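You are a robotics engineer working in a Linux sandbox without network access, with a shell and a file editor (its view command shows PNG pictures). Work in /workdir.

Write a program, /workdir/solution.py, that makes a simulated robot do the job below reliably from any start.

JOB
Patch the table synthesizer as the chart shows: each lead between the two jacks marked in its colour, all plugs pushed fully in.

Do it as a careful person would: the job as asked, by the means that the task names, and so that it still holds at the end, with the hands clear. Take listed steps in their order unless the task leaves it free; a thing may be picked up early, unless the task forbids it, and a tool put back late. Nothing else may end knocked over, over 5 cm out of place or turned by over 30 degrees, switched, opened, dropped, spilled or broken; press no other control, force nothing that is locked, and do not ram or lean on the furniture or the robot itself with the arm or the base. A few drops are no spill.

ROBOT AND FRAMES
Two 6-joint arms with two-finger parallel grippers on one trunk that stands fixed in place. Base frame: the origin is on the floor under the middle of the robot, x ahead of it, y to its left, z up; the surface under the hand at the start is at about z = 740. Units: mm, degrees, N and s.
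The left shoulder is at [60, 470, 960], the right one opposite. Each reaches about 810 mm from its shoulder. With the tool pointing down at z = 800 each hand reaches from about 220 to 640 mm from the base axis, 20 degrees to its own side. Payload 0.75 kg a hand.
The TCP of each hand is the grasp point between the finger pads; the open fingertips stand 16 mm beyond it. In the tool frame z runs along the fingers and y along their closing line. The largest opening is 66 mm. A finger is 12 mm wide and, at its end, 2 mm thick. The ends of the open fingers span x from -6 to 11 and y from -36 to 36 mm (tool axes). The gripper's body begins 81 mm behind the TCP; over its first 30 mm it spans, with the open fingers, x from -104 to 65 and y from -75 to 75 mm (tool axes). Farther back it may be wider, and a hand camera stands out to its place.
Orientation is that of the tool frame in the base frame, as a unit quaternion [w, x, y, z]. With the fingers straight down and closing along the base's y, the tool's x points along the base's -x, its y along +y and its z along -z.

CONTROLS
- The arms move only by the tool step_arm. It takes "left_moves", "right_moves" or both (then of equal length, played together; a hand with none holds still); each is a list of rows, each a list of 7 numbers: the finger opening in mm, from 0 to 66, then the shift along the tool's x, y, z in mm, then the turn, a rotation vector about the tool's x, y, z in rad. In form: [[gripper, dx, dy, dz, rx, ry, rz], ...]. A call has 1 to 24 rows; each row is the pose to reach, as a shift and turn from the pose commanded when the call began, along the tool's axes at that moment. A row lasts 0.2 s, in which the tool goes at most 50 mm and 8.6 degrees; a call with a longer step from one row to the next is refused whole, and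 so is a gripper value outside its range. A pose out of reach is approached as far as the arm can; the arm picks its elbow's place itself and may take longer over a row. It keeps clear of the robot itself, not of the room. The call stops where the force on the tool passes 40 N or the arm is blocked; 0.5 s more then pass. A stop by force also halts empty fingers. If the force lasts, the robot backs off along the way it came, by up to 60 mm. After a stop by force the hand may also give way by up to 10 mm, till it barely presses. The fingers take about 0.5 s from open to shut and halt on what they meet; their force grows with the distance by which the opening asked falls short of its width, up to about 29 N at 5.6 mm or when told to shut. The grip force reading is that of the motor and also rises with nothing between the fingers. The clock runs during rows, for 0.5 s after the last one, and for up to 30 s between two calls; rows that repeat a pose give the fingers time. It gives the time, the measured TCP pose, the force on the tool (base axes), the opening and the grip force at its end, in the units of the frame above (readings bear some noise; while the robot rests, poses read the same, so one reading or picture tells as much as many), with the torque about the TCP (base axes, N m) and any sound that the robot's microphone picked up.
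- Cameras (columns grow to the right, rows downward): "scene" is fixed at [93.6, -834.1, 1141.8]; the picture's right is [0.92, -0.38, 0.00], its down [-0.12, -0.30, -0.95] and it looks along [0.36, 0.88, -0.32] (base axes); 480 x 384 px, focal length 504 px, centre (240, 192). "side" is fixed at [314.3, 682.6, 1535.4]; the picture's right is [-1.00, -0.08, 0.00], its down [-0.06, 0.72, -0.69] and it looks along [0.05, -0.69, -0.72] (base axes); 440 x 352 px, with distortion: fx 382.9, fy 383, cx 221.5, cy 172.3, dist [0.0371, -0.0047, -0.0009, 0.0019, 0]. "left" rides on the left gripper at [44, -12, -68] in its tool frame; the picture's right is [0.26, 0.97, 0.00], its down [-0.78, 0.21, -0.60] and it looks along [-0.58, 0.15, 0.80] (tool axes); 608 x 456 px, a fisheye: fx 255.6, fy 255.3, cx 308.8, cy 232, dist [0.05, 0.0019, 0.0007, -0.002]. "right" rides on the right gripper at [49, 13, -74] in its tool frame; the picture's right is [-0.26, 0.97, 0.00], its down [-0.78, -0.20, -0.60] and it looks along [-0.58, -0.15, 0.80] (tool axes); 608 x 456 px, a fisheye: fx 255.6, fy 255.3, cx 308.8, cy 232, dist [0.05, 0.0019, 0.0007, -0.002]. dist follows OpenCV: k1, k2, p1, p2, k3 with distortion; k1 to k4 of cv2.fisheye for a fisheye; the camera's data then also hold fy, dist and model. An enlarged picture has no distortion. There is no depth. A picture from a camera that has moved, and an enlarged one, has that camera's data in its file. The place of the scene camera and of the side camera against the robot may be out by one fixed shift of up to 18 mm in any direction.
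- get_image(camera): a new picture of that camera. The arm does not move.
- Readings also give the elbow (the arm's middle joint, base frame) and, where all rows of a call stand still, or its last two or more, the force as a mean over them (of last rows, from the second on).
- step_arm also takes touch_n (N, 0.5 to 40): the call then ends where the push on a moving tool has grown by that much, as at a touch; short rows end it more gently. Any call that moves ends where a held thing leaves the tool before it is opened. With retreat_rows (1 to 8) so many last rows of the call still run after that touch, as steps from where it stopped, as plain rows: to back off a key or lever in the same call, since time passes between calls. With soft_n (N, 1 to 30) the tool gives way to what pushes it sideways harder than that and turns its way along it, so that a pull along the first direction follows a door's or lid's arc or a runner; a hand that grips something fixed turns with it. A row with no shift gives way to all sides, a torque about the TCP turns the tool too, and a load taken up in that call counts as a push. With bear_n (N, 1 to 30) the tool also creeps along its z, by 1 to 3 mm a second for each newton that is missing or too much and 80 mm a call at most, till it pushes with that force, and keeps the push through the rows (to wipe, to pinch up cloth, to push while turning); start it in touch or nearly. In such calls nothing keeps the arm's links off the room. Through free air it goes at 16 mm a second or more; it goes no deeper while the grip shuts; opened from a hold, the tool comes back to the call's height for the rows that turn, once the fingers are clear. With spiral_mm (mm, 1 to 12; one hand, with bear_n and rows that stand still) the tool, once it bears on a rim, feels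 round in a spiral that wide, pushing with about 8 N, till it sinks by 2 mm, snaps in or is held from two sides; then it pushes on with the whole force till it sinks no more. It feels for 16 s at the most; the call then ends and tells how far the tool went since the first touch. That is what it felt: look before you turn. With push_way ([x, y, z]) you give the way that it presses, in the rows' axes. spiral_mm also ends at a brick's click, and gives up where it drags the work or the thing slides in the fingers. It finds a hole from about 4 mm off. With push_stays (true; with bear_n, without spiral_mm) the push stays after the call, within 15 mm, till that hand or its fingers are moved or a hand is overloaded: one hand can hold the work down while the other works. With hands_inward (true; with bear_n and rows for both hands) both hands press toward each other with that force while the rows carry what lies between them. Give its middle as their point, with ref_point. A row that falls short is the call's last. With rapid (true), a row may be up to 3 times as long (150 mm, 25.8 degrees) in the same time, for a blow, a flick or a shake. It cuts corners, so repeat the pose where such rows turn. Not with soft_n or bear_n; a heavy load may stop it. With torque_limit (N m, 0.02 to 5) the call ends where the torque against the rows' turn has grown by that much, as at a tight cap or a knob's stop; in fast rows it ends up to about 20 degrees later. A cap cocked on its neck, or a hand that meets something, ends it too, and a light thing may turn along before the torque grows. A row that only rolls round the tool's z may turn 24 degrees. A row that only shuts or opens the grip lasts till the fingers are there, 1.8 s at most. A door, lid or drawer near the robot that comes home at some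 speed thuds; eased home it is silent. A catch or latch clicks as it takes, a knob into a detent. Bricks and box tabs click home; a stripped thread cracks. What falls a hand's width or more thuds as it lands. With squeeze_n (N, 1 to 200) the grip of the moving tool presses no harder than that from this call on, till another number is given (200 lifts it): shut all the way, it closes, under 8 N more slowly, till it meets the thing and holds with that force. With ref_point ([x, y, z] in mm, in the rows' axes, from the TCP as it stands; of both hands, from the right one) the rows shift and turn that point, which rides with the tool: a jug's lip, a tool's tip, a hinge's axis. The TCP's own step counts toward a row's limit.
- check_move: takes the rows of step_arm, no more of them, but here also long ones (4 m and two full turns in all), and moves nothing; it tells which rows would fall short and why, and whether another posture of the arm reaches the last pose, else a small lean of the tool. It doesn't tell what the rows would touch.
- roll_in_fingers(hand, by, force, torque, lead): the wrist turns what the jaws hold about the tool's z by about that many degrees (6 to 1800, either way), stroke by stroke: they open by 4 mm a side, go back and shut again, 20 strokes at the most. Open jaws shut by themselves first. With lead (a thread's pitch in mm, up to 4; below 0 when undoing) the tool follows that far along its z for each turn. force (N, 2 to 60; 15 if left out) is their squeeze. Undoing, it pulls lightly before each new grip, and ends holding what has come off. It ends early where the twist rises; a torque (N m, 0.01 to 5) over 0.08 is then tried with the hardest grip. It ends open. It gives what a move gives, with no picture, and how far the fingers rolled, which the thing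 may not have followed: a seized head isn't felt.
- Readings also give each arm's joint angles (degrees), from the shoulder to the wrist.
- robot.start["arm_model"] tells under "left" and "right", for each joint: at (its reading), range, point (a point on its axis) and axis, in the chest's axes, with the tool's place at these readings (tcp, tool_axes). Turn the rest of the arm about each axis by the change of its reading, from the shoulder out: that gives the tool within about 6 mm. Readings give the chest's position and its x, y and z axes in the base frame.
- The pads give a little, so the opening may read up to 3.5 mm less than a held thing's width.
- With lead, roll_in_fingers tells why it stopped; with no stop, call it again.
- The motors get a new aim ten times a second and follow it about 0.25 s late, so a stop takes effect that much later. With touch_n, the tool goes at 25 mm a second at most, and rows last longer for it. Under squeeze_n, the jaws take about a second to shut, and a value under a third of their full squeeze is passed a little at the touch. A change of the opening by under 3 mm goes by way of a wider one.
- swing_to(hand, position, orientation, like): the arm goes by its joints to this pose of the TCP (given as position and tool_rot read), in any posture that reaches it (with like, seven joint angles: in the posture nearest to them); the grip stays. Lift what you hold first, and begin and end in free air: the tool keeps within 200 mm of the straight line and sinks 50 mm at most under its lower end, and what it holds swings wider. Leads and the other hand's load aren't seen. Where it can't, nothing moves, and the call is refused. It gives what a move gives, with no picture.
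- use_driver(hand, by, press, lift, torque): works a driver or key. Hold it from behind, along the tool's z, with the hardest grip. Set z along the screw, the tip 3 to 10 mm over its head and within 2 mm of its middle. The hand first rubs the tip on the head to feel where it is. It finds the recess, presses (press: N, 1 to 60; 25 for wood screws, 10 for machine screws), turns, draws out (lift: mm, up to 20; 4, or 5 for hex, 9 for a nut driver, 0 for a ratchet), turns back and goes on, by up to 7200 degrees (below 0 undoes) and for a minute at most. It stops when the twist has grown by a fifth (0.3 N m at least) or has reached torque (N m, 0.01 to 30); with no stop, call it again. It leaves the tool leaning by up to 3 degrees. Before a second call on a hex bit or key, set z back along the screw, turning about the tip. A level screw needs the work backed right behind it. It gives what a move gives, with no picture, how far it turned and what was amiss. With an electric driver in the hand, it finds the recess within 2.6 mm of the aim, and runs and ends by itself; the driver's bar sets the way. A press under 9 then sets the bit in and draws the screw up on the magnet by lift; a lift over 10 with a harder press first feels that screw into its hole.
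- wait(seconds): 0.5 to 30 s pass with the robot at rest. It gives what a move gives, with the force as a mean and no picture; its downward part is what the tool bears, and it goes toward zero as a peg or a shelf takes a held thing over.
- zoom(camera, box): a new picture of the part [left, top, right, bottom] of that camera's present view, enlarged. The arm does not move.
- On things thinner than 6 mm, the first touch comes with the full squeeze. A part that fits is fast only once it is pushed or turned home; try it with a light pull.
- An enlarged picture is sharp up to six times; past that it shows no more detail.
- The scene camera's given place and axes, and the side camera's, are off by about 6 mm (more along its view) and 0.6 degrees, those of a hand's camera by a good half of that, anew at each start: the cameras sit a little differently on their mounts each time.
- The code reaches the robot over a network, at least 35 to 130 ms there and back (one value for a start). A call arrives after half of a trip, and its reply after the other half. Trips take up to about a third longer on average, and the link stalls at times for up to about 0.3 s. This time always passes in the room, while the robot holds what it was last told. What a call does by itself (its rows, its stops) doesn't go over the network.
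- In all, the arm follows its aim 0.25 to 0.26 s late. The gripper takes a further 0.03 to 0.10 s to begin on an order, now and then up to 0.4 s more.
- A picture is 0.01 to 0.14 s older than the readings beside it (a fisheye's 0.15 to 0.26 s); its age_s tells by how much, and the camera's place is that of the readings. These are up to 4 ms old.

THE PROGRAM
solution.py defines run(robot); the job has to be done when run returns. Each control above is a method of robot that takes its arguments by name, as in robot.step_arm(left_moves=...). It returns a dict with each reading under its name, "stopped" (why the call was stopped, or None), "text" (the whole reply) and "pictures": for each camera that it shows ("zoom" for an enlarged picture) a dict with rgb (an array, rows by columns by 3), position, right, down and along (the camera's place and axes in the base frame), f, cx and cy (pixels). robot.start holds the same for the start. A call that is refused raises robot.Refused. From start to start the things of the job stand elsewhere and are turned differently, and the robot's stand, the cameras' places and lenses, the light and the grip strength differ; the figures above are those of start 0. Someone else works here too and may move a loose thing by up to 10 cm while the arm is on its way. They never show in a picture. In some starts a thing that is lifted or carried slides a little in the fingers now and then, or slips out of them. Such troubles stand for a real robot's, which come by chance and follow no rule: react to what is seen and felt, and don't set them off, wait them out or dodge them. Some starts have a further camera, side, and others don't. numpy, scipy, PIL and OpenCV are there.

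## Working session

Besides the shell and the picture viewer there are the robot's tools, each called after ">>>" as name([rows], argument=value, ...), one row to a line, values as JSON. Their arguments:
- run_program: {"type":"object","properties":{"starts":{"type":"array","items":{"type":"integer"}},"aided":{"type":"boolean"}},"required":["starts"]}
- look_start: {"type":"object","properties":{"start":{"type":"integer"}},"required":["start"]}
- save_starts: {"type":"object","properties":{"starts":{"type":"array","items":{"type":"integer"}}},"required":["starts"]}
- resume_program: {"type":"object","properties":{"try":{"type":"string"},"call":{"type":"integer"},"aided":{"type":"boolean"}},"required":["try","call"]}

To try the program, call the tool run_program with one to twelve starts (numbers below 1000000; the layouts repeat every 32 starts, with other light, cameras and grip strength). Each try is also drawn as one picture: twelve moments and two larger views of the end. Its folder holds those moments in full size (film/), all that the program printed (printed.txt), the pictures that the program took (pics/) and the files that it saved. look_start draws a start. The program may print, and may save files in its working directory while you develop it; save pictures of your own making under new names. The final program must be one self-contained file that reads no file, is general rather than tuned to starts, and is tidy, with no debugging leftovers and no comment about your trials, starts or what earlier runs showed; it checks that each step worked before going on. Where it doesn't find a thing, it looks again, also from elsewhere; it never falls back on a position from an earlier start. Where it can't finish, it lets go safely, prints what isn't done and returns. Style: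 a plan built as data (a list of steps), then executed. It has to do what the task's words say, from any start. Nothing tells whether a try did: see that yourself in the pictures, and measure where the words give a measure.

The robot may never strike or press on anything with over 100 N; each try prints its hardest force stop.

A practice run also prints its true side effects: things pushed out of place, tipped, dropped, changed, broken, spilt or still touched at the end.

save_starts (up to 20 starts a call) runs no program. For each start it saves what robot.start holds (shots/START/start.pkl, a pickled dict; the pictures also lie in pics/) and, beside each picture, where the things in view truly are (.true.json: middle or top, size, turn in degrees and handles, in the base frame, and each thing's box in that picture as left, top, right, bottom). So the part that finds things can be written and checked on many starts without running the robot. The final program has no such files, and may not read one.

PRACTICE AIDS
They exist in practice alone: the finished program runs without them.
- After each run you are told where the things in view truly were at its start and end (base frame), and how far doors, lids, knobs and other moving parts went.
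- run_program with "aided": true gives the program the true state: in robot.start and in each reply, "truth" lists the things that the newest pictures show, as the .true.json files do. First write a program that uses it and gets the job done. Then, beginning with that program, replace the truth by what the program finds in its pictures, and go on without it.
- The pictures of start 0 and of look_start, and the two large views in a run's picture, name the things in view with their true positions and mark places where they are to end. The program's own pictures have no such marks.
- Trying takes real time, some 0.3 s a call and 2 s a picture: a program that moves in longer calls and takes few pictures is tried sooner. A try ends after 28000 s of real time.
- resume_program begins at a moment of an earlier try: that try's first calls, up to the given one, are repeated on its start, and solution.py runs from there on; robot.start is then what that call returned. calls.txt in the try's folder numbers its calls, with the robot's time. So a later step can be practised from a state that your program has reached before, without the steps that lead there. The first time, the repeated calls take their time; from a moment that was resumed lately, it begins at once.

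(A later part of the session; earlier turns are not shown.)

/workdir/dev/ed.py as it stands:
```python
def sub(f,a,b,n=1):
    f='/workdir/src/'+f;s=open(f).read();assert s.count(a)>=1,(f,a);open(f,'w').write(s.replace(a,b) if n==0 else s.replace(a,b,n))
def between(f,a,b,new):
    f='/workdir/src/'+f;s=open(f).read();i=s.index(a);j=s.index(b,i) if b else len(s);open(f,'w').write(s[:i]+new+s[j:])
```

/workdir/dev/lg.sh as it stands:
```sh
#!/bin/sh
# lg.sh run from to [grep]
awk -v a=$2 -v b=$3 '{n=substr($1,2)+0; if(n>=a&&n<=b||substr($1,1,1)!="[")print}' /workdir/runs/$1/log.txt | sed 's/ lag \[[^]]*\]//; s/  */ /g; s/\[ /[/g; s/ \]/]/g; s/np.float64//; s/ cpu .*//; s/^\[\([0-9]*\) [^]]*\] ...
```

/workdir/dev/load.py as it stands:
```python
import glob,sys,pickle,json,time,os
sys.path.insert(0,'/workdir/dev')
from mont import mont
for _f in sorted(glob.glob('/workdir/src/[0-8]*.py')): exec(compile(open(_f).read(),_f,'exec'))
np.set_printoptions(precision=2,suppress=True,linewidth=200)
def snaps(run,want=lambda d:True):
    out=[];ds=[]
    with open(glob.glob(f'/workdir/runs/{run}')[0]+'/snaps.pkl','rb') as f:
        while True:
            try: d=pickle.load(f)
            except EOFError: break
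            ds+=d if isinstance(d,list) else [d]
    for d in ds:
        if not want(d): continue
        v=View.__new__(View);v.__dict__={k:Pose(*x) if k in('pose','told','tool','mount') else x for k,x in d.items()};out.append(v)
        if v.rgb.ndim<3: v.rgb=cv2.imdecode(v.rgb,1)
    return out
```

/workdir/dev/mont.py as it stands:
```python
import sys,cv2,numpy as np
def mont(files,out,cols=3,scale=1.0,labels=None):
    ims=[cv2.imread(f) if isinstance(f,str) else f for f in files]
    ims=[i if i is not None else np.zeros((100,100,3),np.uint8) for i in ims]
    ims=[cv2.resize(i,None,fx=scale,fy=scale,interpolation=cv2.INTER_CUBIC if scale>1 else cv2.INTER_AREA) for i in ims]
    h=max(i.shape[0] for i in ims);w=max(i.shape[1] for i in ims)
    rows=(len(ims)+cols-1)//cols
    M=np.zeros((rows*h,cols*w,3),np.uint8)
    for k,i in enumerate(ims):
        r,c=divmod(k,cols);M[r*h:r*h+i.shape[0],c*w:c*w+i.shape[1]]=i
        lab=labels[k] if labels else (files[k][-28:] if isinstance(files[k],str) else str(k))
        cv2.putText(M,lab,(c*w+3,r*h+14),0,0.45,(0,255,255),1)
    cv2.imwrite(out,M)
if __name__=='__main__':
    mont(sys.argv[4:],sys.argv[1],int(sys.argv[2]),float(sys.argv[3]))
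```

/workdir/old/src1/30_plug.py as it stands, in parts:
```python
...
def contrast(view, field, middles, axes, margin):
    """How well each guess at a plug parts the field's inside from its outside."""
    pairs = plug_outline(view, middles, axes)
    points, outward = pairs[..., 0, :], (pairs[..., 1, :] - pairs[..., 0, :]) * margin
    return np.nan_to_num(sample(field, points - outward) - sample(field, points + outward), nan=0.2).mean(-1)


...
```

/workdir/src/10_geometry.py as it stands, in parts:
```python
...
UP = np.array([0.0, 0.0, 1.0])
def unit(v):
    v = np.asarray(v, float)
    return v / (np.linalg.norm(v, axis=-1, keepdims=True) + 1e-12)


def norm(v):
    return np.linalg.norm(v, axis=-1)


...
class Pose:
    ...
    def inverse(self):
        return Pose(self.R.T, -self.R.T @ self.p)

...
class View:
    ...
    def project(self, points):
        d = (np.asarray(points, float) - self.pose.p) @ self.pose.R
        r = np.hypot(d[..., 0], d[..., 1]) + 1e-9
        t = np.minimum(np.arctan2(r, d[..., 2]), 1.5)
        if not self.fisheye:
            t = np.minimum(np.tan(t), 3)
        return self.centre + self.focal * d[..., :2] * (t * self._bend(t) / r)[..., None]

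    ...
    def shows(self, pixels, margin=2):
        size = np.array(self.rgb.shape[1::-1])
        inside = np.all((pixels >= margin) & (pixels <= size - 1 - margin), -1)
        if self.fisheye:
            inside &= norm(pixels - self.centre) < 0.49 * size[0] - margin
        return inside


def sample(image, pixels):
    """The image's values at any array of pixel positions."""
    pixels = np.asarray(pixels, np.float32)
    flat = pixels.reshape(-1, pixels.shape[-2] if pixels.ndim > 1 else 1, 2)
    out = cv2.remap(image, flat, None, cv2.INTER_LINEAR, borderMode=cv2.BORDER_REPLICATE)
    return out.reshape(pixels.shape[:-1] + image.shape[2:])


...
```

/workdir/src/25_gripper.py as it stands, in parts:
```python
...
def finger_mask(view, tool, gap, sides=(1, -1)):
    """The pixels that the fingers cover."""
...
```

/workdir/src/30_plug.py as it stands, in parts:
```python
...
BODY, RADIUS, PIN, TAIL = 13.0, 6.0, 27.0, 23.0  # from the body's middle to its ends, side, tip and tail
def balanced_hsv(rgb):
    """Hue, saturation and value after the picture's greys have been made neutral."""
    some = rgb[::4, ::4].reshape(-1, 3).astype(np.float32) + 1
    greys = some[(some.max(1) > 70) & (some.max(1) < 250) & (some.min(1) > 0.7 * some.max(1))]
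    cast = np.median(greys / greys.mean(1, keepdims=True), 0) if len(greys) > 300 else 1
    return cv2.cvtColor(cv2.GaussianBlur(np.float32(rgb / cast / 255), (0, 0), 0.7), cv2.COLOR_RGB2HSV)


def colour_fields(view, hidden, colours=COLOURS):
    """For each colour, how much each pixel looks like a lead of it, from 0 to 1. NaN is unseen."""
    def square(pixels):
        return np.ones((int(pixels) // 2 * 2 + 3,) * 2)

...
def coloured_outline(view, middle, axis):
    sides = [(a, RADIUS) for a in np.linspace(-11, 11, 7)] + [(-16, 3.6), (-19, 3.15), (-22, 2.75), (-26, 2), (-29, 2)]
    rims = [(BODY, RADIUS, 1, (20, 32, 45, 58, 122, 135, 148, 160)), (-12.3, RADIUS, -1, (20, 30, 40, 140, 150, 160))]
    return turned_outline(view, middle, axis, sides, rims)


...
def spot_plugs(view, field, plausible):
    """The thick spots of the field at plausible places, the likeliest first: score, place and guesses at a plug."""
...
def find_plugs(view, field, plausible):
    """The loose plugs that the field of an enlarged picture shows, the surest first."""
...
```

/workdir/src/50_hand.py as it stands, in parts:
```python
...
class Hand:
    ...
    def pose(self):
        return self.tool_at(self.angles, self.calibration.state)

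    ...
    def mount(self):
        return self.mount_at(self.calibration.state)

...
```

View /workdir/view/a.png

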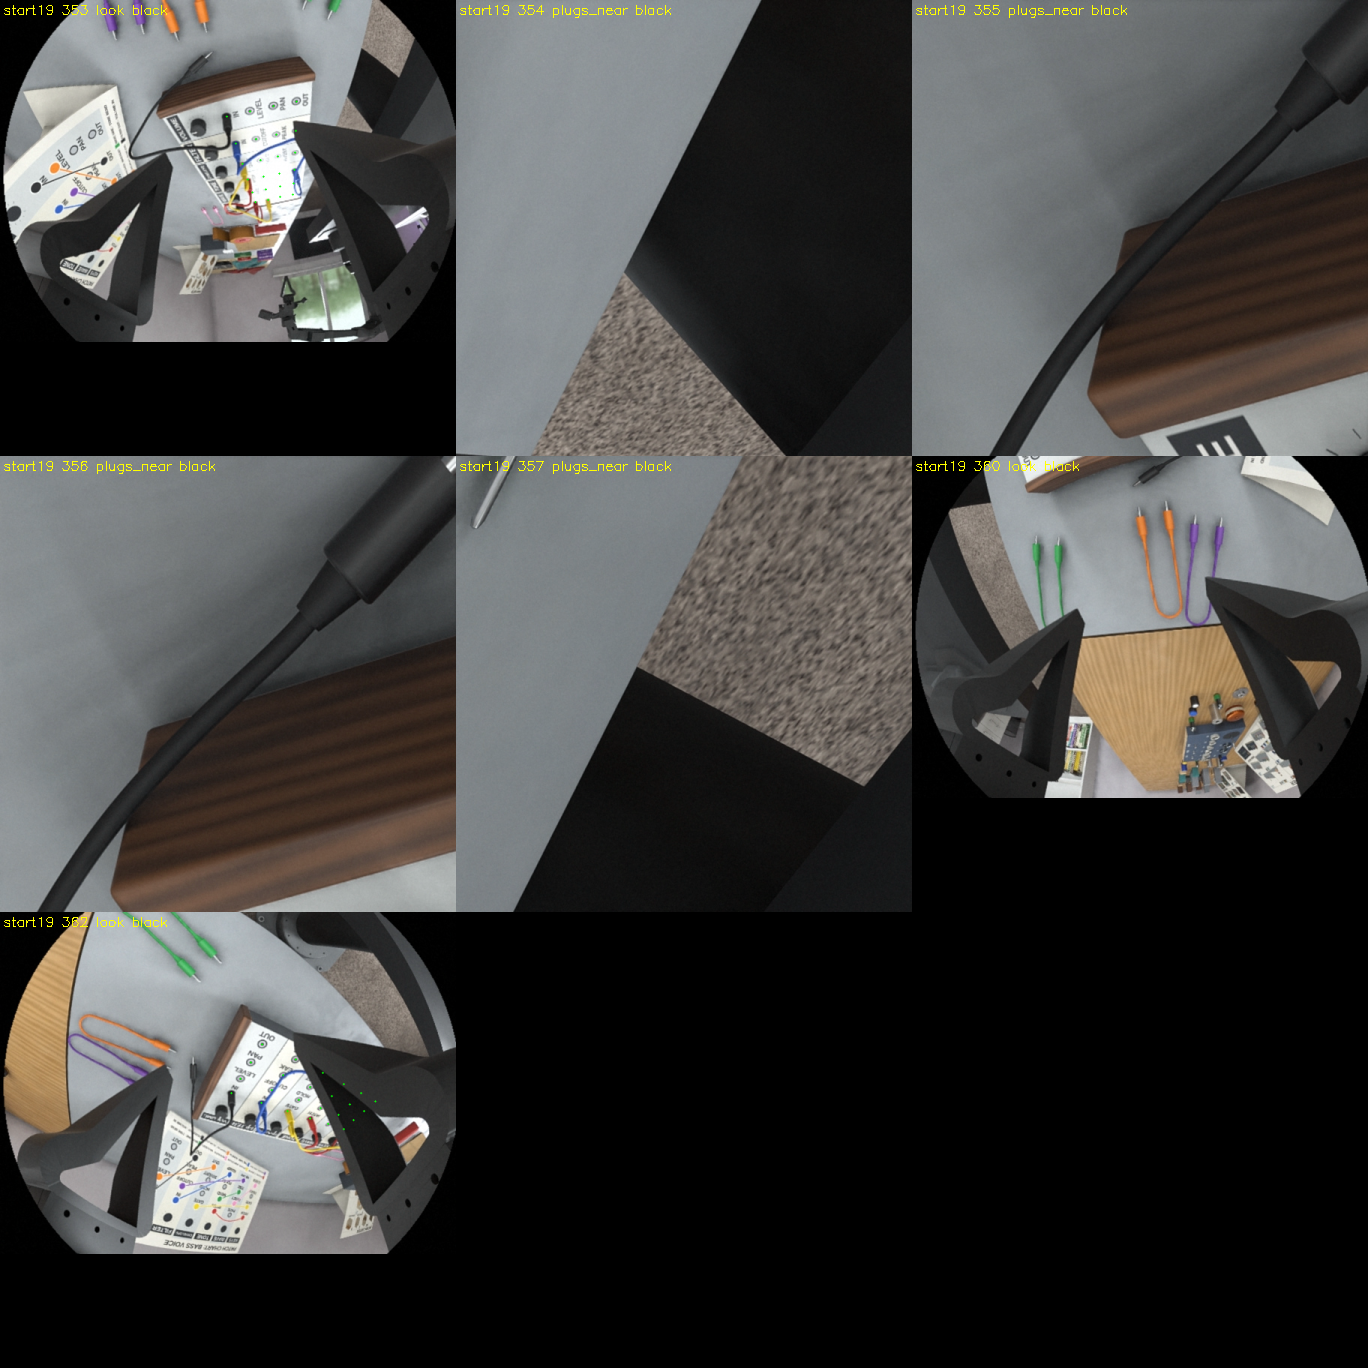

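```bash
cd /workdir/dev && cat > fld.py <<'E'
# fld.py run colour n... : picture and colour field with spots
from load import *
run,c=sys.argv[1:3];ns=list(map(int,sys.argv[3:]));ims=[];labs=[]
for v in snaps(run,lambda d:d['n'] in ns):
    hid=finger_mask(v,v.pose@v.mount.inverse(),v.gap)|~v.shows(np.stack(np.indices(v.rgb.shape[:2])[::-1],-1))
    f=colour_fields(v,hid,[c])[c];g=cv2.cvtColor(np.uint8(np.nan_to_num(f,nan=.3)*255),cv2.COLOR_GRAY2BGR)
    for s,p,_ in spot_plugs(v,f,lambda p:-230<p[0]<320 and abs(p[1])<520):
        u=tuple(int(x) for x in v.project(p));cv2.circle(g,u,9,(0,0,255),1);cv2.putText(g,'%.2f'%s,u,0,.4,(0,255,0))
    ims+=[v.rgb[...,::-1].copy(),g];labs+=[str(v.n)]*2
mont(ims,'/workdir/view/a.png',2 if len(ns)<3 else 4,1.2 if len(ns)<3 else .8,labs)
E
python3 fld.py 016_start19 black 353 362; cp ../view/a.png ../view/b.png; W=200 sh lg.sh 016_start19 638 662 'plugs_near|grasp \[r|search|TEXT'; python3 -c "
from load import *
print([v.n for v in snaps('016_start19',lambda d:638<d['n']<663 and d['by']=='look')])"
```

```text
639 >> search [orange]
643 << plugs_near [r, [80.2 -215.1 -49.5], orange] -> []
644 << plugs_near [r, [66.44 -217.05 -49.5], orange] -> []
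645 << plugs_near [r, [96.95 -180.98 -49.5], orange] -> [Plug([88.2 -191.3 -30.2] [-0.07 0.38 -0.92] th-176 s0.69)]
645 << grasp [r, Plug([88.2 -191.3 -30.2] [-0.07 0.38 -0.92] th-176 s0.69)] -> [127.3, Pose([91. -195. -22.] z[-0.14 -0.24 -0.96])]
646 << plugs_near [r, [41.74 -213.05 -49.5], orange] -> []
650 << plugs_near [r, [18.02 -275.8 -49.5], orange] -> []
651 << plugs_near [r, [93.66 -190.57 -49.5], orange] -> [Plug([90.1 -192.5 -29.4] [0.13 0.26 -0.96] th172 s0.50)]
652 << plugs_near [r, [5.4 -176.38 -49.5], orange] -> []
653 << plugs_near [r, [44.18 -275.82 -49.5], orange] -> []
656 << plugs_near [r, [129.41 -167.55 -49.5], orange] -> [Plug([88.5 -191.8 -30.2] [-0.06 0.38 -0.92] th-176 s0.71)]
656 << grasp [r, Plug([88.5 -191.8 -30.2] [-0.06 0.38 -0.92] th-176 s0.71)] -> [120.7, Pose([92. -196. -22.] z[-0.14 -0.24 -0.96])]
659 << plugs_near [r, [126.52 -207.58 -49.5], orange] -> [Plug([89.8 -191.7 -29.7] [0.03 0.33 -0.94] th178 s0.51)]
660 << plugs_near [r, [98.21 -169.99 6.], orange] -> [Plug([90.5 -191.8 -29.5] [0.07 0.3 -0.95] th176 s0.50)]
661 << plugs_near [r, [189.17 -259.59 -49.5], orange] -> [Plug([90.8 -191.7 -29.9] [-0.01 0.35 -0.94] th-179 s0.54)]
662 << plugs_near [r, [181.34 -244.42 -49.5], orange] -> [Plug([90.9 -191.7 -29.7] [0.04 0.33 -0.94] th178 s0.50)]
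662 << search [orange] -> None
[642, 649, 655, 658]
```

View /workdir/view/b.png

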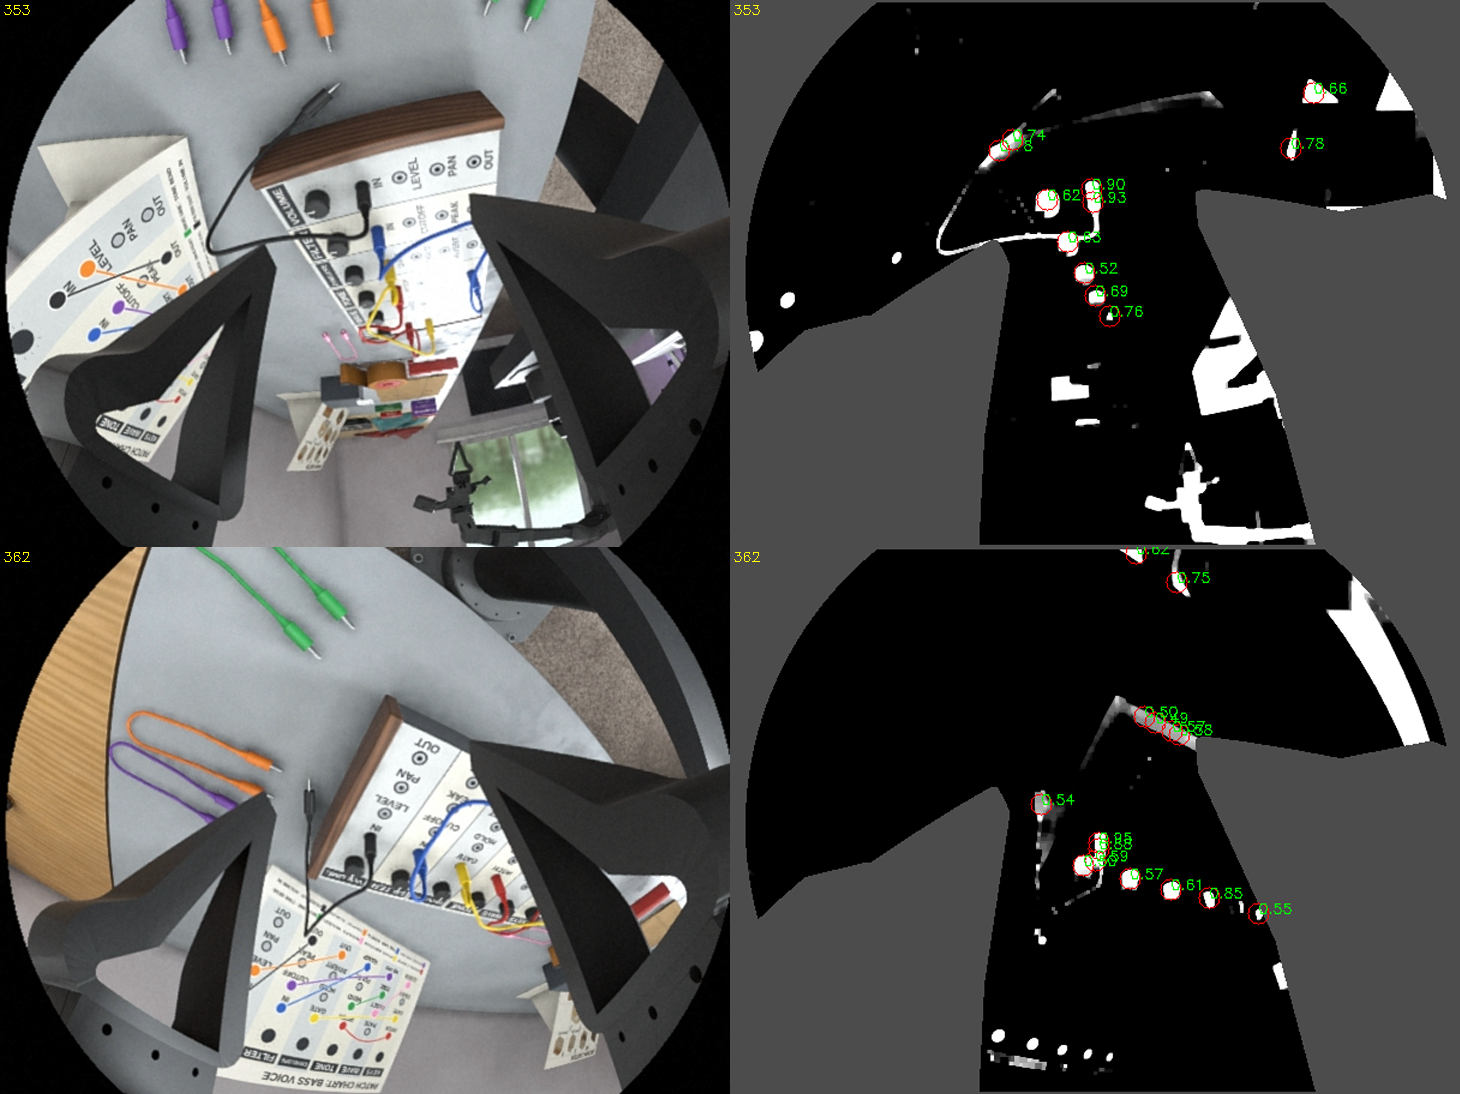

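```bash
cd /workdir && rm -rf old/src4 && cp -r src old/src4 && cd dev && cat > t_black.py <<'E'
from load import *
def sq(p): return np.ones((int(p)//2*2+3,)*2)
def black(view,hidden,mode):
    hue,saturation,value=np.moveaxis(balanced_hsv(view.rgb),-1,0)
    chroma,scale=saturation*value,view.focal[0]/(view.pose.p[2]-TABLE)
    backdrop=np.where(hidden|(chroma>0.2),np.median(value[~hidden]),value)
    backdrop=cv2.morphologyEx(backdrop,cv2.MORPH_OPEN,sq(4*scale))
    backdrop=cv2.morphologyEx(backdrop,cv2.MORPH_CLOSE,sq(32*scale))
    grey=np.clip((0.05+0.25*value-chroma)/0.03,0,1)
    if mode==0:
        field=np.clip((0.62-value/(backdrop+1e-3))/0.17,0,1)*grey
        field=cv2.morphologyEx(cv2.morphologyEx(field,cv2.MORPH_OPEN,sq(scale)),cv2.MORPH_CLOSE,sq(4*scale))
    else:
        lo,a,w,op=mode
        dark=np.maximum(1-value/(backdrop+1e-3),0)*grey*~hidden
        if op: dark=cv2.morphologyEx(dark,cv2.MORPH_OPEN,np.ones((int(scale)//2*2+op,)*2))
        dark=cv2.morphologyEx(dark,cv2.MORPH_CLOSE,sq(4*scale))
        top=np.clip(cv2.dilate(cv2.blur(dark,sq(4*scale).shape),sq(14*scale)),lo,0.7)
        field=np.clip((dark/top-a)/w,0,1)
    return np.where(hidden,np.float32('nan'),field.astype(np.float32))
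def hid(v): return finger_mask(v,v.pose@v.mount.inverse(),v.gap)|~v.shows(np.stack(np.indices(v.rgb.shape[:2])[::-1],-1))
import re
if __name__=='__main__':
  modes=[0,(.4,.5,.3,1),(.4,.55,.25,3),(.35,.45,.35,1)]
  for s in (14,2,29,19):
    run='016_start%d'%s;log=open(f'../runs/{run}/log.txt').read()
    tr=[(int(m[1]),np.array(m[2].split(),float)) for m in re.finditer(r'^\[(\d+) .*<< search \[black\] -> \[., Plug\(\[([^]]*)\]',log,re.M)]
    if s==19: tr.append((372,np.array([72,-207,-47.])));tr.sort(key=lambda t:t[0])
    for v in snaps(run,lambda d:d['tag']=='black' and d['by'] in('look','plugs_near')):
        t=[p for n,p in tr if n+4>=v.n]
        if not t: continue
        t=t[0];u=v.project(t)
        if not v.shows(u,15): continue
        h=hid(v)
        if h[int(u[1]),int(u[0])]: continue
        ok=lambda p:-230<p[0]<320 and abs(p[1])<520 and norm(np.cross(np.r_[KNOBS+7*UP,[JACKS[20]+7*UP,JACKS[20]+20*UP]]-p,unit(p-v.pose.p))).min()>8
        out=[]
        for m in modes:
            f=black(v,h,m);d=lambda p:norm(np.cross(p-t,unit(t-v.pose.p)))
            if v.by=='look':
                sp=spot_plugs(v,f,ok);r=[(i,round(float(x[0]),2)) for i,x in enumerate(sp) if d(x[1])<18];out.append('%s/%d'%(r[0] if r else '-',len(sp)))
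            else:
                pl=find_plugs(v,f,ok);out.append(' '.join(('%.2f z%.0f'%(p.support,p.middle[2]) if d(p.middle)<10 else '(%.2f)'%p.support) for p in pl))
        print(s,v.n,v.by[:4],' | '.join('%-22s'%o for o in out))
E
python3 t_black.py
```

```text
14 226 look (0, 0.98)/9            | (0, 1.0)/20            | (0, 1.0)/17            | (0, 1.0)/20           
14 227 plug 0.84 z-49 (0.71)       | 0.77 z-49 (0.63)       | 0.86 z-46 (0.70)       | 0.72 z-44 (0.55)      
14 229 plug 0.87 z-51              | 0.83 z-51              | 0.87 z-51              | 0.78 z-51             
14 296 look (0, 0.9)/3             | (0, 0.94)/13           | (0, 0.92)/13           | (0, 0.93)/15          
14 297 plug 0.89 z-48              | 0.85 z-48              | 0.89 z-48              | 0.81 z-48             
14 300 plug 0.73 z-50              | 0.71 z-50              | 0.75 z-50              | 0.68 z-50             
2 99 look (1, 0.93)/3            | (0, 0.99)/13           | (1, 0.99)/11           | (0, 0.98)/15          
2 100 plug (0.67) 0.61 z-62       | 0.93 z-48 (0.64)       | 0.94 z-47 (0.67)       | 0.91 z-48 (0.63)      
2 104 look (0, 0.94)/4            | (0, 1.0)/22            | (0, 0.99)/6            | (0, 0.94)/25          
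2 105 plug 0.70 z-48 (0.59)       | 0.68 z-48 (0.56)       | 0.71 z-48 (0.58)       | 0.66 z-49 (0.54)      
2 109 plug 0.94 z-50 (0.45)       | 0.89 z-50 (0.41)       | 0.93 z-50 (0.44)       | 0.85 z-50             
2 173 look (0, 0.72)/1            | (0, 0.97)/6            | (0, 0.9)/8             | (0, 0.92)/8           
2 174 plug 0.67 z-48              | 0.64 z-49              | 0.74 z-49              | 0.61 z-49             
2 177 plug 0.85 z-52              | 0.80 z-52              | 0.85 z-52              | 0.73 z-52             
29 322 look (2, 0.84)/7            | (2, 0.92)/13           | (2, 0.86)/13           | (1, 0.94)/13          
29 323 plug 0.71 z-49 (0.57)       | 0.68 z-49 (0.57)       | 0.72 z-49 (0.58)       | 0.66 z-49 (0.53)      
29 328 look (0, 0.87)/11           | (0, 0.88)/20           | (0, 0.87)/16           | (0, 0.89)/25          
29 329 plug 0.53 z-45 (0.48)       | 0.49 z-29 (0.48)       | 0.54 z-29 (0.48)       | 0.49 z-29 (0.48)      
29 330 plug (0.49) 0.46 z-44       | (0.50) 0.43 z-33       | (0.50) 0.45 z-40       | (0.48) 0.48 z-49      
29 331 plug 0.53 z-44 (0.50)       | (0.53) 0.49 z-28       | 0.50 z-29 (0.50)       | (0.50) 0.47 z-30      
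29 335 plug 0.95 z-51              | 0.94 z-51              | 0.95 z-51              | 0.91 z-51             
29 400 look (0, 0.83)/4            | (0, 0.92)/7            | (0, 0.91)/7            | (0, 0.91)/6           
29 401 plug 0.69 z-47              | 0.61 z-48              | 0.67 z-47              | 0.56 z-47             
29 406 plug 0.62 z-48              | 0.60 z-48              | 0.60 z-48              | 0.57 z-48             
19 284 look (1, 0.95)/4            | (0, 1.0)/25            | (0, 0.99)/17           | (0, 0.99)/25          
19 285 plug 0.91 z-48 (0.90)       | 0.90 z-48 (0.89)       | 0.91 z-48 (0.90)       | 0.89 z-48 (0.88)      
19 288 plug 0.89 z-51 (0.49)       | 0.87 z-51 (0.46)       | 0.89 z-51 (0.48)       | 0.83 z-50 (0.43)      
19 353 look -/4                    | (6, 0.77)/18           | (2, 0.83)/9            | (10, 0.73)/24         
19 355 plug                        | 0.43 z-47              | 0.44 z-47              | 0.43 z-47             
19 356 plug                        | 0.60 z-51              | 0.61 z-48              | 0.63 z-48             
19 360 look -/0                    | (0, 0.99)/7            | (0, 0.98)/7            | (0, 0.99)/11          
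19 362 look (5, 0.54)/8            | -/25                   | -/17                   | -/25                  
19 368 look -/19                   | (6, 0.85)/25           | (0, 0.89)/25           | -/25                  
19 433 look -/3                    | (0, 0.96)/20           | (0, 0.89)/9            | (0, 0.96)/25          
19 439 look (0, 0.9)/1             | (0, 0.95)/7            | (0, 0.95)/6            | (0, 0.94)/10          
19 440 plug 0.90 z-47              | 0.90 z-48              | 0.91 z-47              | 0.87 z-48             
19 443 plug 0.74 z-52              | 0.72 z-52              | 0.75 z-52              | 0.68 z-52             
19 514 look (0, 0.88)/9            | (0, 0.99)/23           | (0, 0.99)/13           | (0, 0.96)/25          
19 515 plug 0.94 z-42              | 0.96 z-42              | 0.97 z-42              | 0.95 z-42             
19 517 plug 0.66 z-46              | 0.69 z-45              | 0.67 z-45              | 0.66 z-45             
19 525 look -/3                    | -/25                   | -/25                   | -/25                  
19 579 look (3, 0.78)/7            | (0, 0.9)/20            | (0, 0.93)/11           | (0, 0.87)/25          
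19 582 plug 0.96 z-46              | 0.96 z-46              | 0.97 z-46              | 0.96 z-46             
19 584 plug 0.93 z-46              | 0.94 z-46              | 0.94 z-46              | 0.91 z-46             
```

```bash
cd /workdir/dev && python3 - <<'E'
from load import *
vs=snaps('016_start29',lambda d:d['tag']=='inspect')
mont([v.rgb[...,::-1].copy() for v in vs],'/workdir/view/a.png',4,.75,[str(v.n) for v in vs])
for v in vs: print(v.n,v.pose.p,getattr(v,'free_jacks',None))
E
```

```text
695 [-152.99  131.55  282.29] [ 3 23 18  2]
696 [-152.83  131.38  282.1 ] [ 3 18  2 12]
698 [-261.39  163.6   176.56] [ 3 23 18 14]
699 [-260.92  163.06  176.72] [ 7  3 18 14]
702 [-151.7   -72.07  291.75] [23  3 17 12 20]
703 [-150.88  -71.95  290.93] [15 23 21 17 20]
705 [-259.93 -164.26  176.42] [23 14 10 22 13]
706 [-259.86 -164.18  176.39] [23 10 22 14 13]
```

View /workdir/view/a.png

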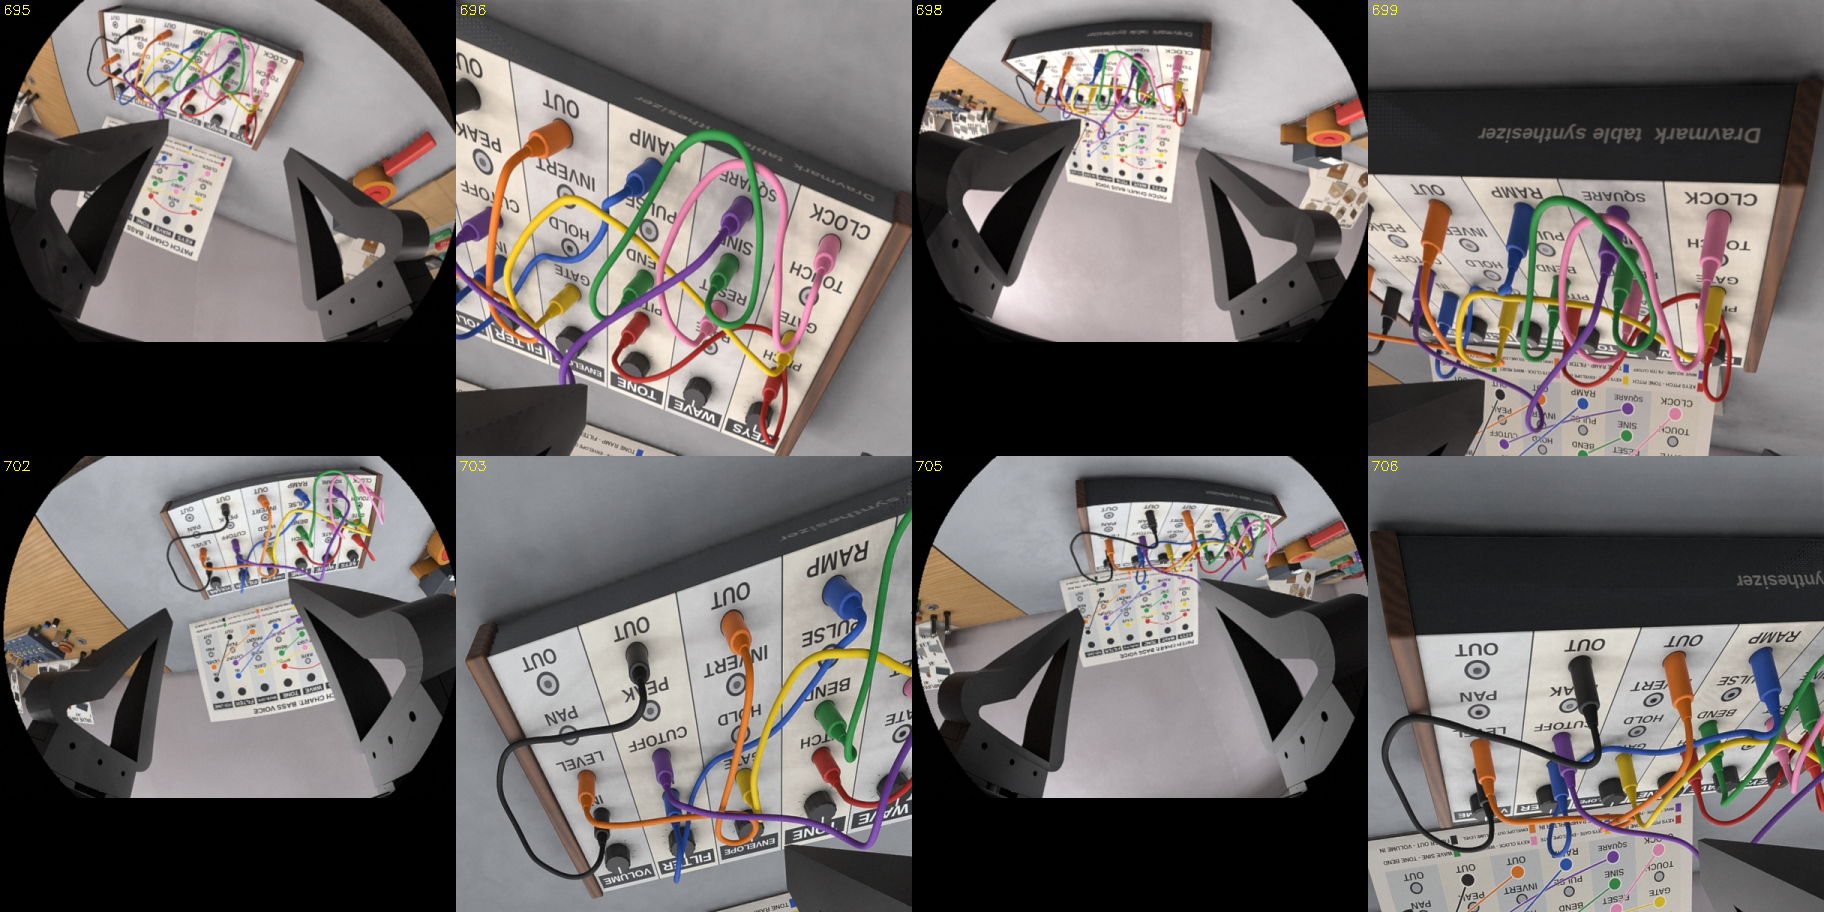

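```bash
cd /workdir/dev && python3 - <<'E'
from ed import *
between('30_plug.py','''            field = np.clip((0.62 - value''','''        else:
            low, high''','''            dark = np.maximum(1 - value / (backdrop + 1e-3), 0) * np.clip((0.05 + 0.25 * value - chroma) / 0.03, 0, 1) * ~hidden
            dark = cv2.morphologyEx(cv2.morphologyEx(dark, cv2.MORPH_OPEN, square(scale)), cv2.MORPH_CLOSE, square(4 * scale))
            darkest = cv2.dilate(cv2.blur(dark, square(4 * scale).shape), square(14 * scale))
            field = np.clip((dark / np.clip(darkest, 0.4, 0.7) - 0.55) / 0.25, 0, 1)
''')
E
grep -h ">> pull_out" ../runs/016_*/log.txt
cat > t_insp.py <<'E'
from load import *
from t_black import hid
P=dict(red=(0,8),yellow=(1,12),pink=(3,5),green=(6,9),blue=(11,16),purple=(7,17),black=(19,20),orange=(15,21))
J={j:c for c,js in P.items() for j in js}
for run in sys.argv[1:]:
  print(run,' '*5,' '.join('%-13s'%(str(j)+J[j][:3]) for j in sorted(J)))
  for v in snaps(run,lambda d:d['tag']=='inspect' and not d['fisheye']):
    F=colour_fields(v,hid(v));out=[]
    for j in sorted(J):
        px=v.project(JACKS[j]+np.outer(np.arange(0,25,2),UP))
        if not v.shows(px,15).all(): out.append('');continue
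        pres=np.nanmean(sample(F[J[j]],px))
        dz=np.arange(-4,12,.5);c=contrast(F[J[j]],coloured_outline(v,JACKS[j]+np.outer(dz+BODY,UP),np.tile(-UP,(len(dz),1))),.5)
        out.append('%.1f %.1f %.1f'%(pres,dz[c.argmax()],c.max()))
    print(v.n,v.hand[0],'%3d'%v.pose.p[2],' '*7,' '.join('%-13s'%o for o in out))
E
python3 t_insp.py 016_start29 016_start14 016_start19 016_start2 2>&1 | grep -v -i warn
```

```text
[260 300.4 748] >> pull_out [r, 7, 5.0]
[319 385.7 1059] >> pull_out [r, 7, 5.0]
[372 441.0 1230] >> pull_out [r, 20]
[662 749.2 2269] >> pull_out [r, 21]
[140 179.2 398] >> pull_out [r, 7, 5.0]
[174 204.6 521] >> pull_out [r, 13, 5.0]
[295 329.3 921] >> pull_out [r, 14, 5.0]
[366 412.5 1174] >> pull_out [r, 7, 5.0]
016_start29       0red          1yel          3pin          5pin          6gre          7pur          8red          9gre          11blu         12yel         15ora         16blu         17pur         19bla         20bla         21ora        
696 l 282         0.8 0.5 0.4   0.2 2.0 0.3   1.0 0.5 0.7   0.5 0.0 0.4   1.0 0.5 0.6   1.0 0.5 0.6   1.0 0.0 0.7   1.0 0.5 0.4   1.0 -0.5 0.4  1.0 0.5 0.7   1.0 0.5 0.7   0.5 2.0 0.3   0.7 0.0 0.6                                            
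699 l 176         0.1 0.0 0.3   1.0 -3.5 0.2  1.0 0.5 0.5   0.9 6.0 0.2   0.9 0.0 0.5   0.4 0.5 0.4   0.8 0.0 0.3   0.2 0.0 0.4   1.0 0.0 0.6   1.0 0.0 0.5   1.0 0.0 0.8   1.0 1.5 0.4   0.0 0.5 0.5                 1.0 -0.5 0.6               
703 r 290                                                                                             1.0 1.0 0.4   1.0 0.5 0.5   1.0 0.5 0.6   0.9 1.0 0.4   1.0 1.0 0.5   0.4 2.5 0.3   1.0 1.0 0.6   1.0 -2.5 0.6  0.6 -1.0 0.5  1.0 0.0 0.6  
706 r 176                                                   0.2 0.0 0.5   1.0 -0.5 0.4                0.3 0.0 0.4   0.5 0.0 0.5   1.0 -0.5 0.6  1.0 1.0 0.6   1.0 -0.5 0.8  1.0 1.0 0.4   0.8 0.5 0.7   1.0 -1.0 0.8  0.1 3.0 0.1   1.0 0.0 0.7  
016_start14       0red          1yel          3pin          5pin          6gre          7pur          8red          9gre          11blu         12yel         15ora         16blu         17pur         19bla         20bla         21ora        
692 l 294         1.0 1.0 0.5   1.0 0.5 0.5   1.0 1.0 0.8   0.0 1.0 0.5   1.0 0.5 0.6   0.5 -0.5 0.5  0.6 0.0 0.4   1.0 1.0 0.6   0.0 1.0 0.3   1.0 0.5 0.7   0.0 -4.0 0.0                                                                       
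695 l 173         0.1 0.5 0.3   1.0 0.0 0.4   1.0 0.5 0.9   0.7 0.5 0.4   0.6 0.5 0.5   1.0 0.5 0.6   1.0 0.0 0.6   1.0 1.0 0.5   0.9 1.0 0.4   1.0 0.0 0.7   0.0 -4.0 0.0  0.9 0.0 0.4   0.7 0.5 0.5                 1.0 0.0 0.6                
699 r 289                                                                                             1.0 0.0 0.7   1.0 0.5 0.6   1.0 0.0 0.5   1.0 0.0 0.6   0.0 -4.0 0.0  0.9 0.0 0.4   1.0 1.0 0.3   1.0 -1.0 0.5  1.0 -1.5 0.7  0.0 -4.0 0.0 
702 r 175                                                   0.3 0.5 0.5   0.5 0.5 0.5                 0.8 0.0 0.6   0.6 1.5 0.4   1.0 0.5 0.7   1.0 0.0 0.5   0.0 -4.0 0.0  0.8 0.0 0.4   0.8 1.0 0.3   0.9 -0.5 0.8  1.0 5.5 0.4   0.0 -4.0 0.0 
016_start19       0red          1yel          3pin          5pin          6gre          7pur          8red          9gre          11blu         12yel         15ora         16blu         17pur         19bla         20bla         21ora        
918 l 290         1.0 0.5 0.4   1.0 0.5 0.5   1.0 1.5 0.8   0.0 -4.0 0.0  0.0 -4.0 0.0  0.0 -4.0 0.0  1.0 0.0 0.7   0.0 -4.0 0.0  1.0 -1.0 0.6  1.0 0.0 0.5   0.0 -4.0 0.0                                                                       
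921 l 176         0.2 0.5 0.2   1.0 -1.0 0.3  1.0 0.5 0.4   0.0 -4.0 0.0  0.0 -4.0 0.0  0.0 -4.0 0.0  1.0 0.0 0.7   0.0 -4.0 0.0  1.0 0.0 0.7   1.0 0.5 0.4   0.0 -4.0 0.0  1.0 -4.0 0.3  0.0 -4.0 0.0                0.8 -0.5 0.1               
925 r 289                                                                                             1.0 0.5 0.8   0.0 -4.0 0.0  1.0 0.5 0.8   1.0 0.5 0.5   0.0 -4.0 0.0  1.0 0.0 0.6   0.0 -4.0 0.0  0.3 -2.0 0.3  0.2 -0.5 0.4  0.3 1.5 0.0  
928 r 177         1.0 0.5 0.5                               0.0 9.0 0.0   0.0 11.0 0.0                1.0 0.5 0.7   0.0 -4.0 0.0  1.0 0.0 0.8   1.0 0.5 0.5   0.0 -4.0 0.0  1.0 0.5 0.6   0.0 -4.0 0.0  0.2 -0.5 0.1  0.9 -0.5 0.1  0.5 11.5 0.1 
016_start2       0red          1yel          3pin          5pin          6gre          7pur          8red          9gre          11blu         12yel         15ora         16blu         17pur         19bla         20bla         21ora        
996 l 292         0.0 -4.0 0.0  1.0 1.0 0.5   1.0 0.5 0.5   1.0 1.0 0.6   0.0 -4.0 0.0  0.0 -4.0 0.0  0.0 -4.0 0.0  0.0 -4.0 0.0  1.0 -1.5 0.6  0.0 -4.0 0.0  1.0 1.5 0.7                                                                        
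999 l 176         0.0 -4.0 0.1  1.0 -0.5 0.1  1.0 0.5 0.2   1.0 0.0 0.5   0.0 -4.0 0.0  0.0 -4.0 0.0  0.0 6.5 0.0   0.0 -4.0 0.0  1.0 0.0 0.7   0.0 9.0 0.0   1.0 3.5 0.8   1.0 1.0 0.4   0.0 -3.0 0.0                0.6 1.0 0.2                
1003 r 290                                                                                             0.0 -4.0 0.0  0.0 -4.0 0.0  1.0 8.0 0.2   0.0 -4.0 0.0  1.0 -0.5 0.1  1.0 -0.5 0.4  0.0 -4.0 0.0  1.0 3.5 0.3   1.0 -4.0 0.1  0.7 -4.0 0.1 
1006 r 178         0.0 -4.0 0.0                              0.4 1.5 0.4   0.0 10.5 0.0                0.0 -4.0 0.0  0.0 -4.0 0.0  1.0 8.0 0.1   0.0 7.5 0.0   1.0 1.0 0.0   0.6 -1.0 0.3  0.0 9.0 0.0   1.0 -4.0 0.1  0.0 11.0 0.0  0.6 -2.0 0.2 
```

```bash
cd /workdir/dev && grep -h "TEXT" ../runs/01[1-6]_*/log.txt | sed 's/^[^T]*TEXT//; s/[0-9.]\+/N/g' | sort | uniq -c | sort -rn | cut -c1-330 | head -20; W=190 sh lg.sh 016_start14 214 224; grep -n "out of reach" ../runs/016_*/log.txt | grep TEXT | cut -c1-60
```

```text
    573  stops so far: N
    233  stops so far: N, the hardest at N N
     67  heard: snap
      7  heard: snap | stops so far: N, the hardest at N N
      5  right hand out of reach, approached as far as the arm can: row N (row N: the arm is stretched; short by N mm and N degrees) | stops so far: N
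      5  heard: snap | stops so far: N
      2  right hand out of reach, approached as far as the arm can: row N (row N: joint N at its end (N is at the shoulder); short by N mm and N degrees) | stops so far: N
      2  heard: pop
      1  stops so far: N | stopped in row N (right hand): the arm was blocked; the commanded pose is now the measured one
      1  stops so far: N | stopped in row N (left hand): the arm was blocked; the commanded pose is now the measured one
      1  right hand out of reach, approached as far as the arm can: row N (row N: joint N at its end (N is at the shoulder); short by N mm and N degrees) | stops so far: N, the hardest at N N | stopped in row N (right hand): the force on the tool passed its limit at N N (the readings are from after the stop); the commanded pose 
      1  heard: pop | stops so far: N, the hardest at N N
214 l move [51.7 -85.6 29.7] err [-0.1 -0.5 0.3] [0.1 0. 0.] F [3.0, -7.8, -1.7] gap 10.6 33.3 strain 0.0 {'pace': 3}
215 l move [51.8 -85.8 25.1] err [0. -0.8 -0.3] [0.2 -0.1 -0.1] F [-4.2, 3.7, 7.1] gap 10.6 32.9 strain 0.0 {'pace': 3, 'push': array([-0., -0., -2.])}
216 l move [51.2 -84.5 23.] err [-0.5 0.6 -1.1] [-0.1 -0. -0.2] F [5.7, -11.5, -0.6] gap 10.6 32.8 strain 0.0 {'pace': 3, 'push': array([-0.13, 0.97, -3.])}
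216 << ease_in [l, Plug([5.4 -0.2 7.9] [0.69 0. 0.73] th43 s0.64), -18, [48. -84. 0.]] -> True
217 TEXT heard: snap
217 l move [51.5 -85.4 12.4] err [-0.3 -0.4 -0.] [0.4 -0.1 -0.4] F [-9.0, 11.0, 15.6] gap 10.6 32.7 strain 0.0 {'pace': 3, 'push': array([-0., -0., -10.])}
217 << seat [l, Plug([5.5 -0.2 7.3] [0.67 0.01 0.74] th42 s0.54), 16] -> None
218 l move [51.3 -85.1 12.6] err [-0.2 0.3 0.2] [-0. -0.3 -0.] F [2.4, -6.0, 2.6] gap 10.6 32.9 strain 0.0 {'push': array([0., 0., 0.])}
219 l move [50.8 -83.4 10.6] err [0. 0. 0.] [0. 0. 0.] F [2.0, -4.5, -2.0] gap 20.5 0.0 strain 0.0 {'opening': 21}
220 l move [-3.8 -58.3 94.] err [4.4 5.8 -11.8] [1.5 0.2 0.3] F [4.7, -0.6, -6.4] gap 20.1 0.1 strain 0.0 {'pace': 25}
220 << plug_in [blue] -> None
221 >> plug_in [black]
221 >> search [black]
222 TEXT stops so far: 1 | stopped in row 5 (left hand): the arm was blocked; the commanded pose is now the measured one
222 l move [-5.2 -23.7 82.9] err [-44.8 -321.2 -54.4] [30.2 -28.7 -97.6] F [-2.0, 2.8, -0.4] gap 65.7 0.1 strain 0.0 {'rest': 1, 'opening': 66}
222 SETBACK the left hand was stopped on its way
223 >> recover [black]
223 << recover [black] -> None
224 >> plug_in [black]
224 >> search [black]
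../runs/016_start14/log.txt:520:[332 388.1 1046]    TEXT rig
../runs/016_start14/log.txt:525:[335 390.4 1050]    TEXT rig
../runs/016_start14/log.txt:529:[337 391.4 1052]    TEXT rig
../runs/016_start14/log.txt:533:[339 392.4 1055]    TEXT rig
../runs/016_start14/log.txt:534:[340 393.1 1056]    TEXT rig
../runs/016_start14/log.txt:538:[343 397.0 1061]    TEXT rig
../runs/016_start14/log.txt:539:[344 401.3 1066]    TEXT rig
../runs/016_start14/log.txt:540:[345 403.0 1067]    TEXT rig
```

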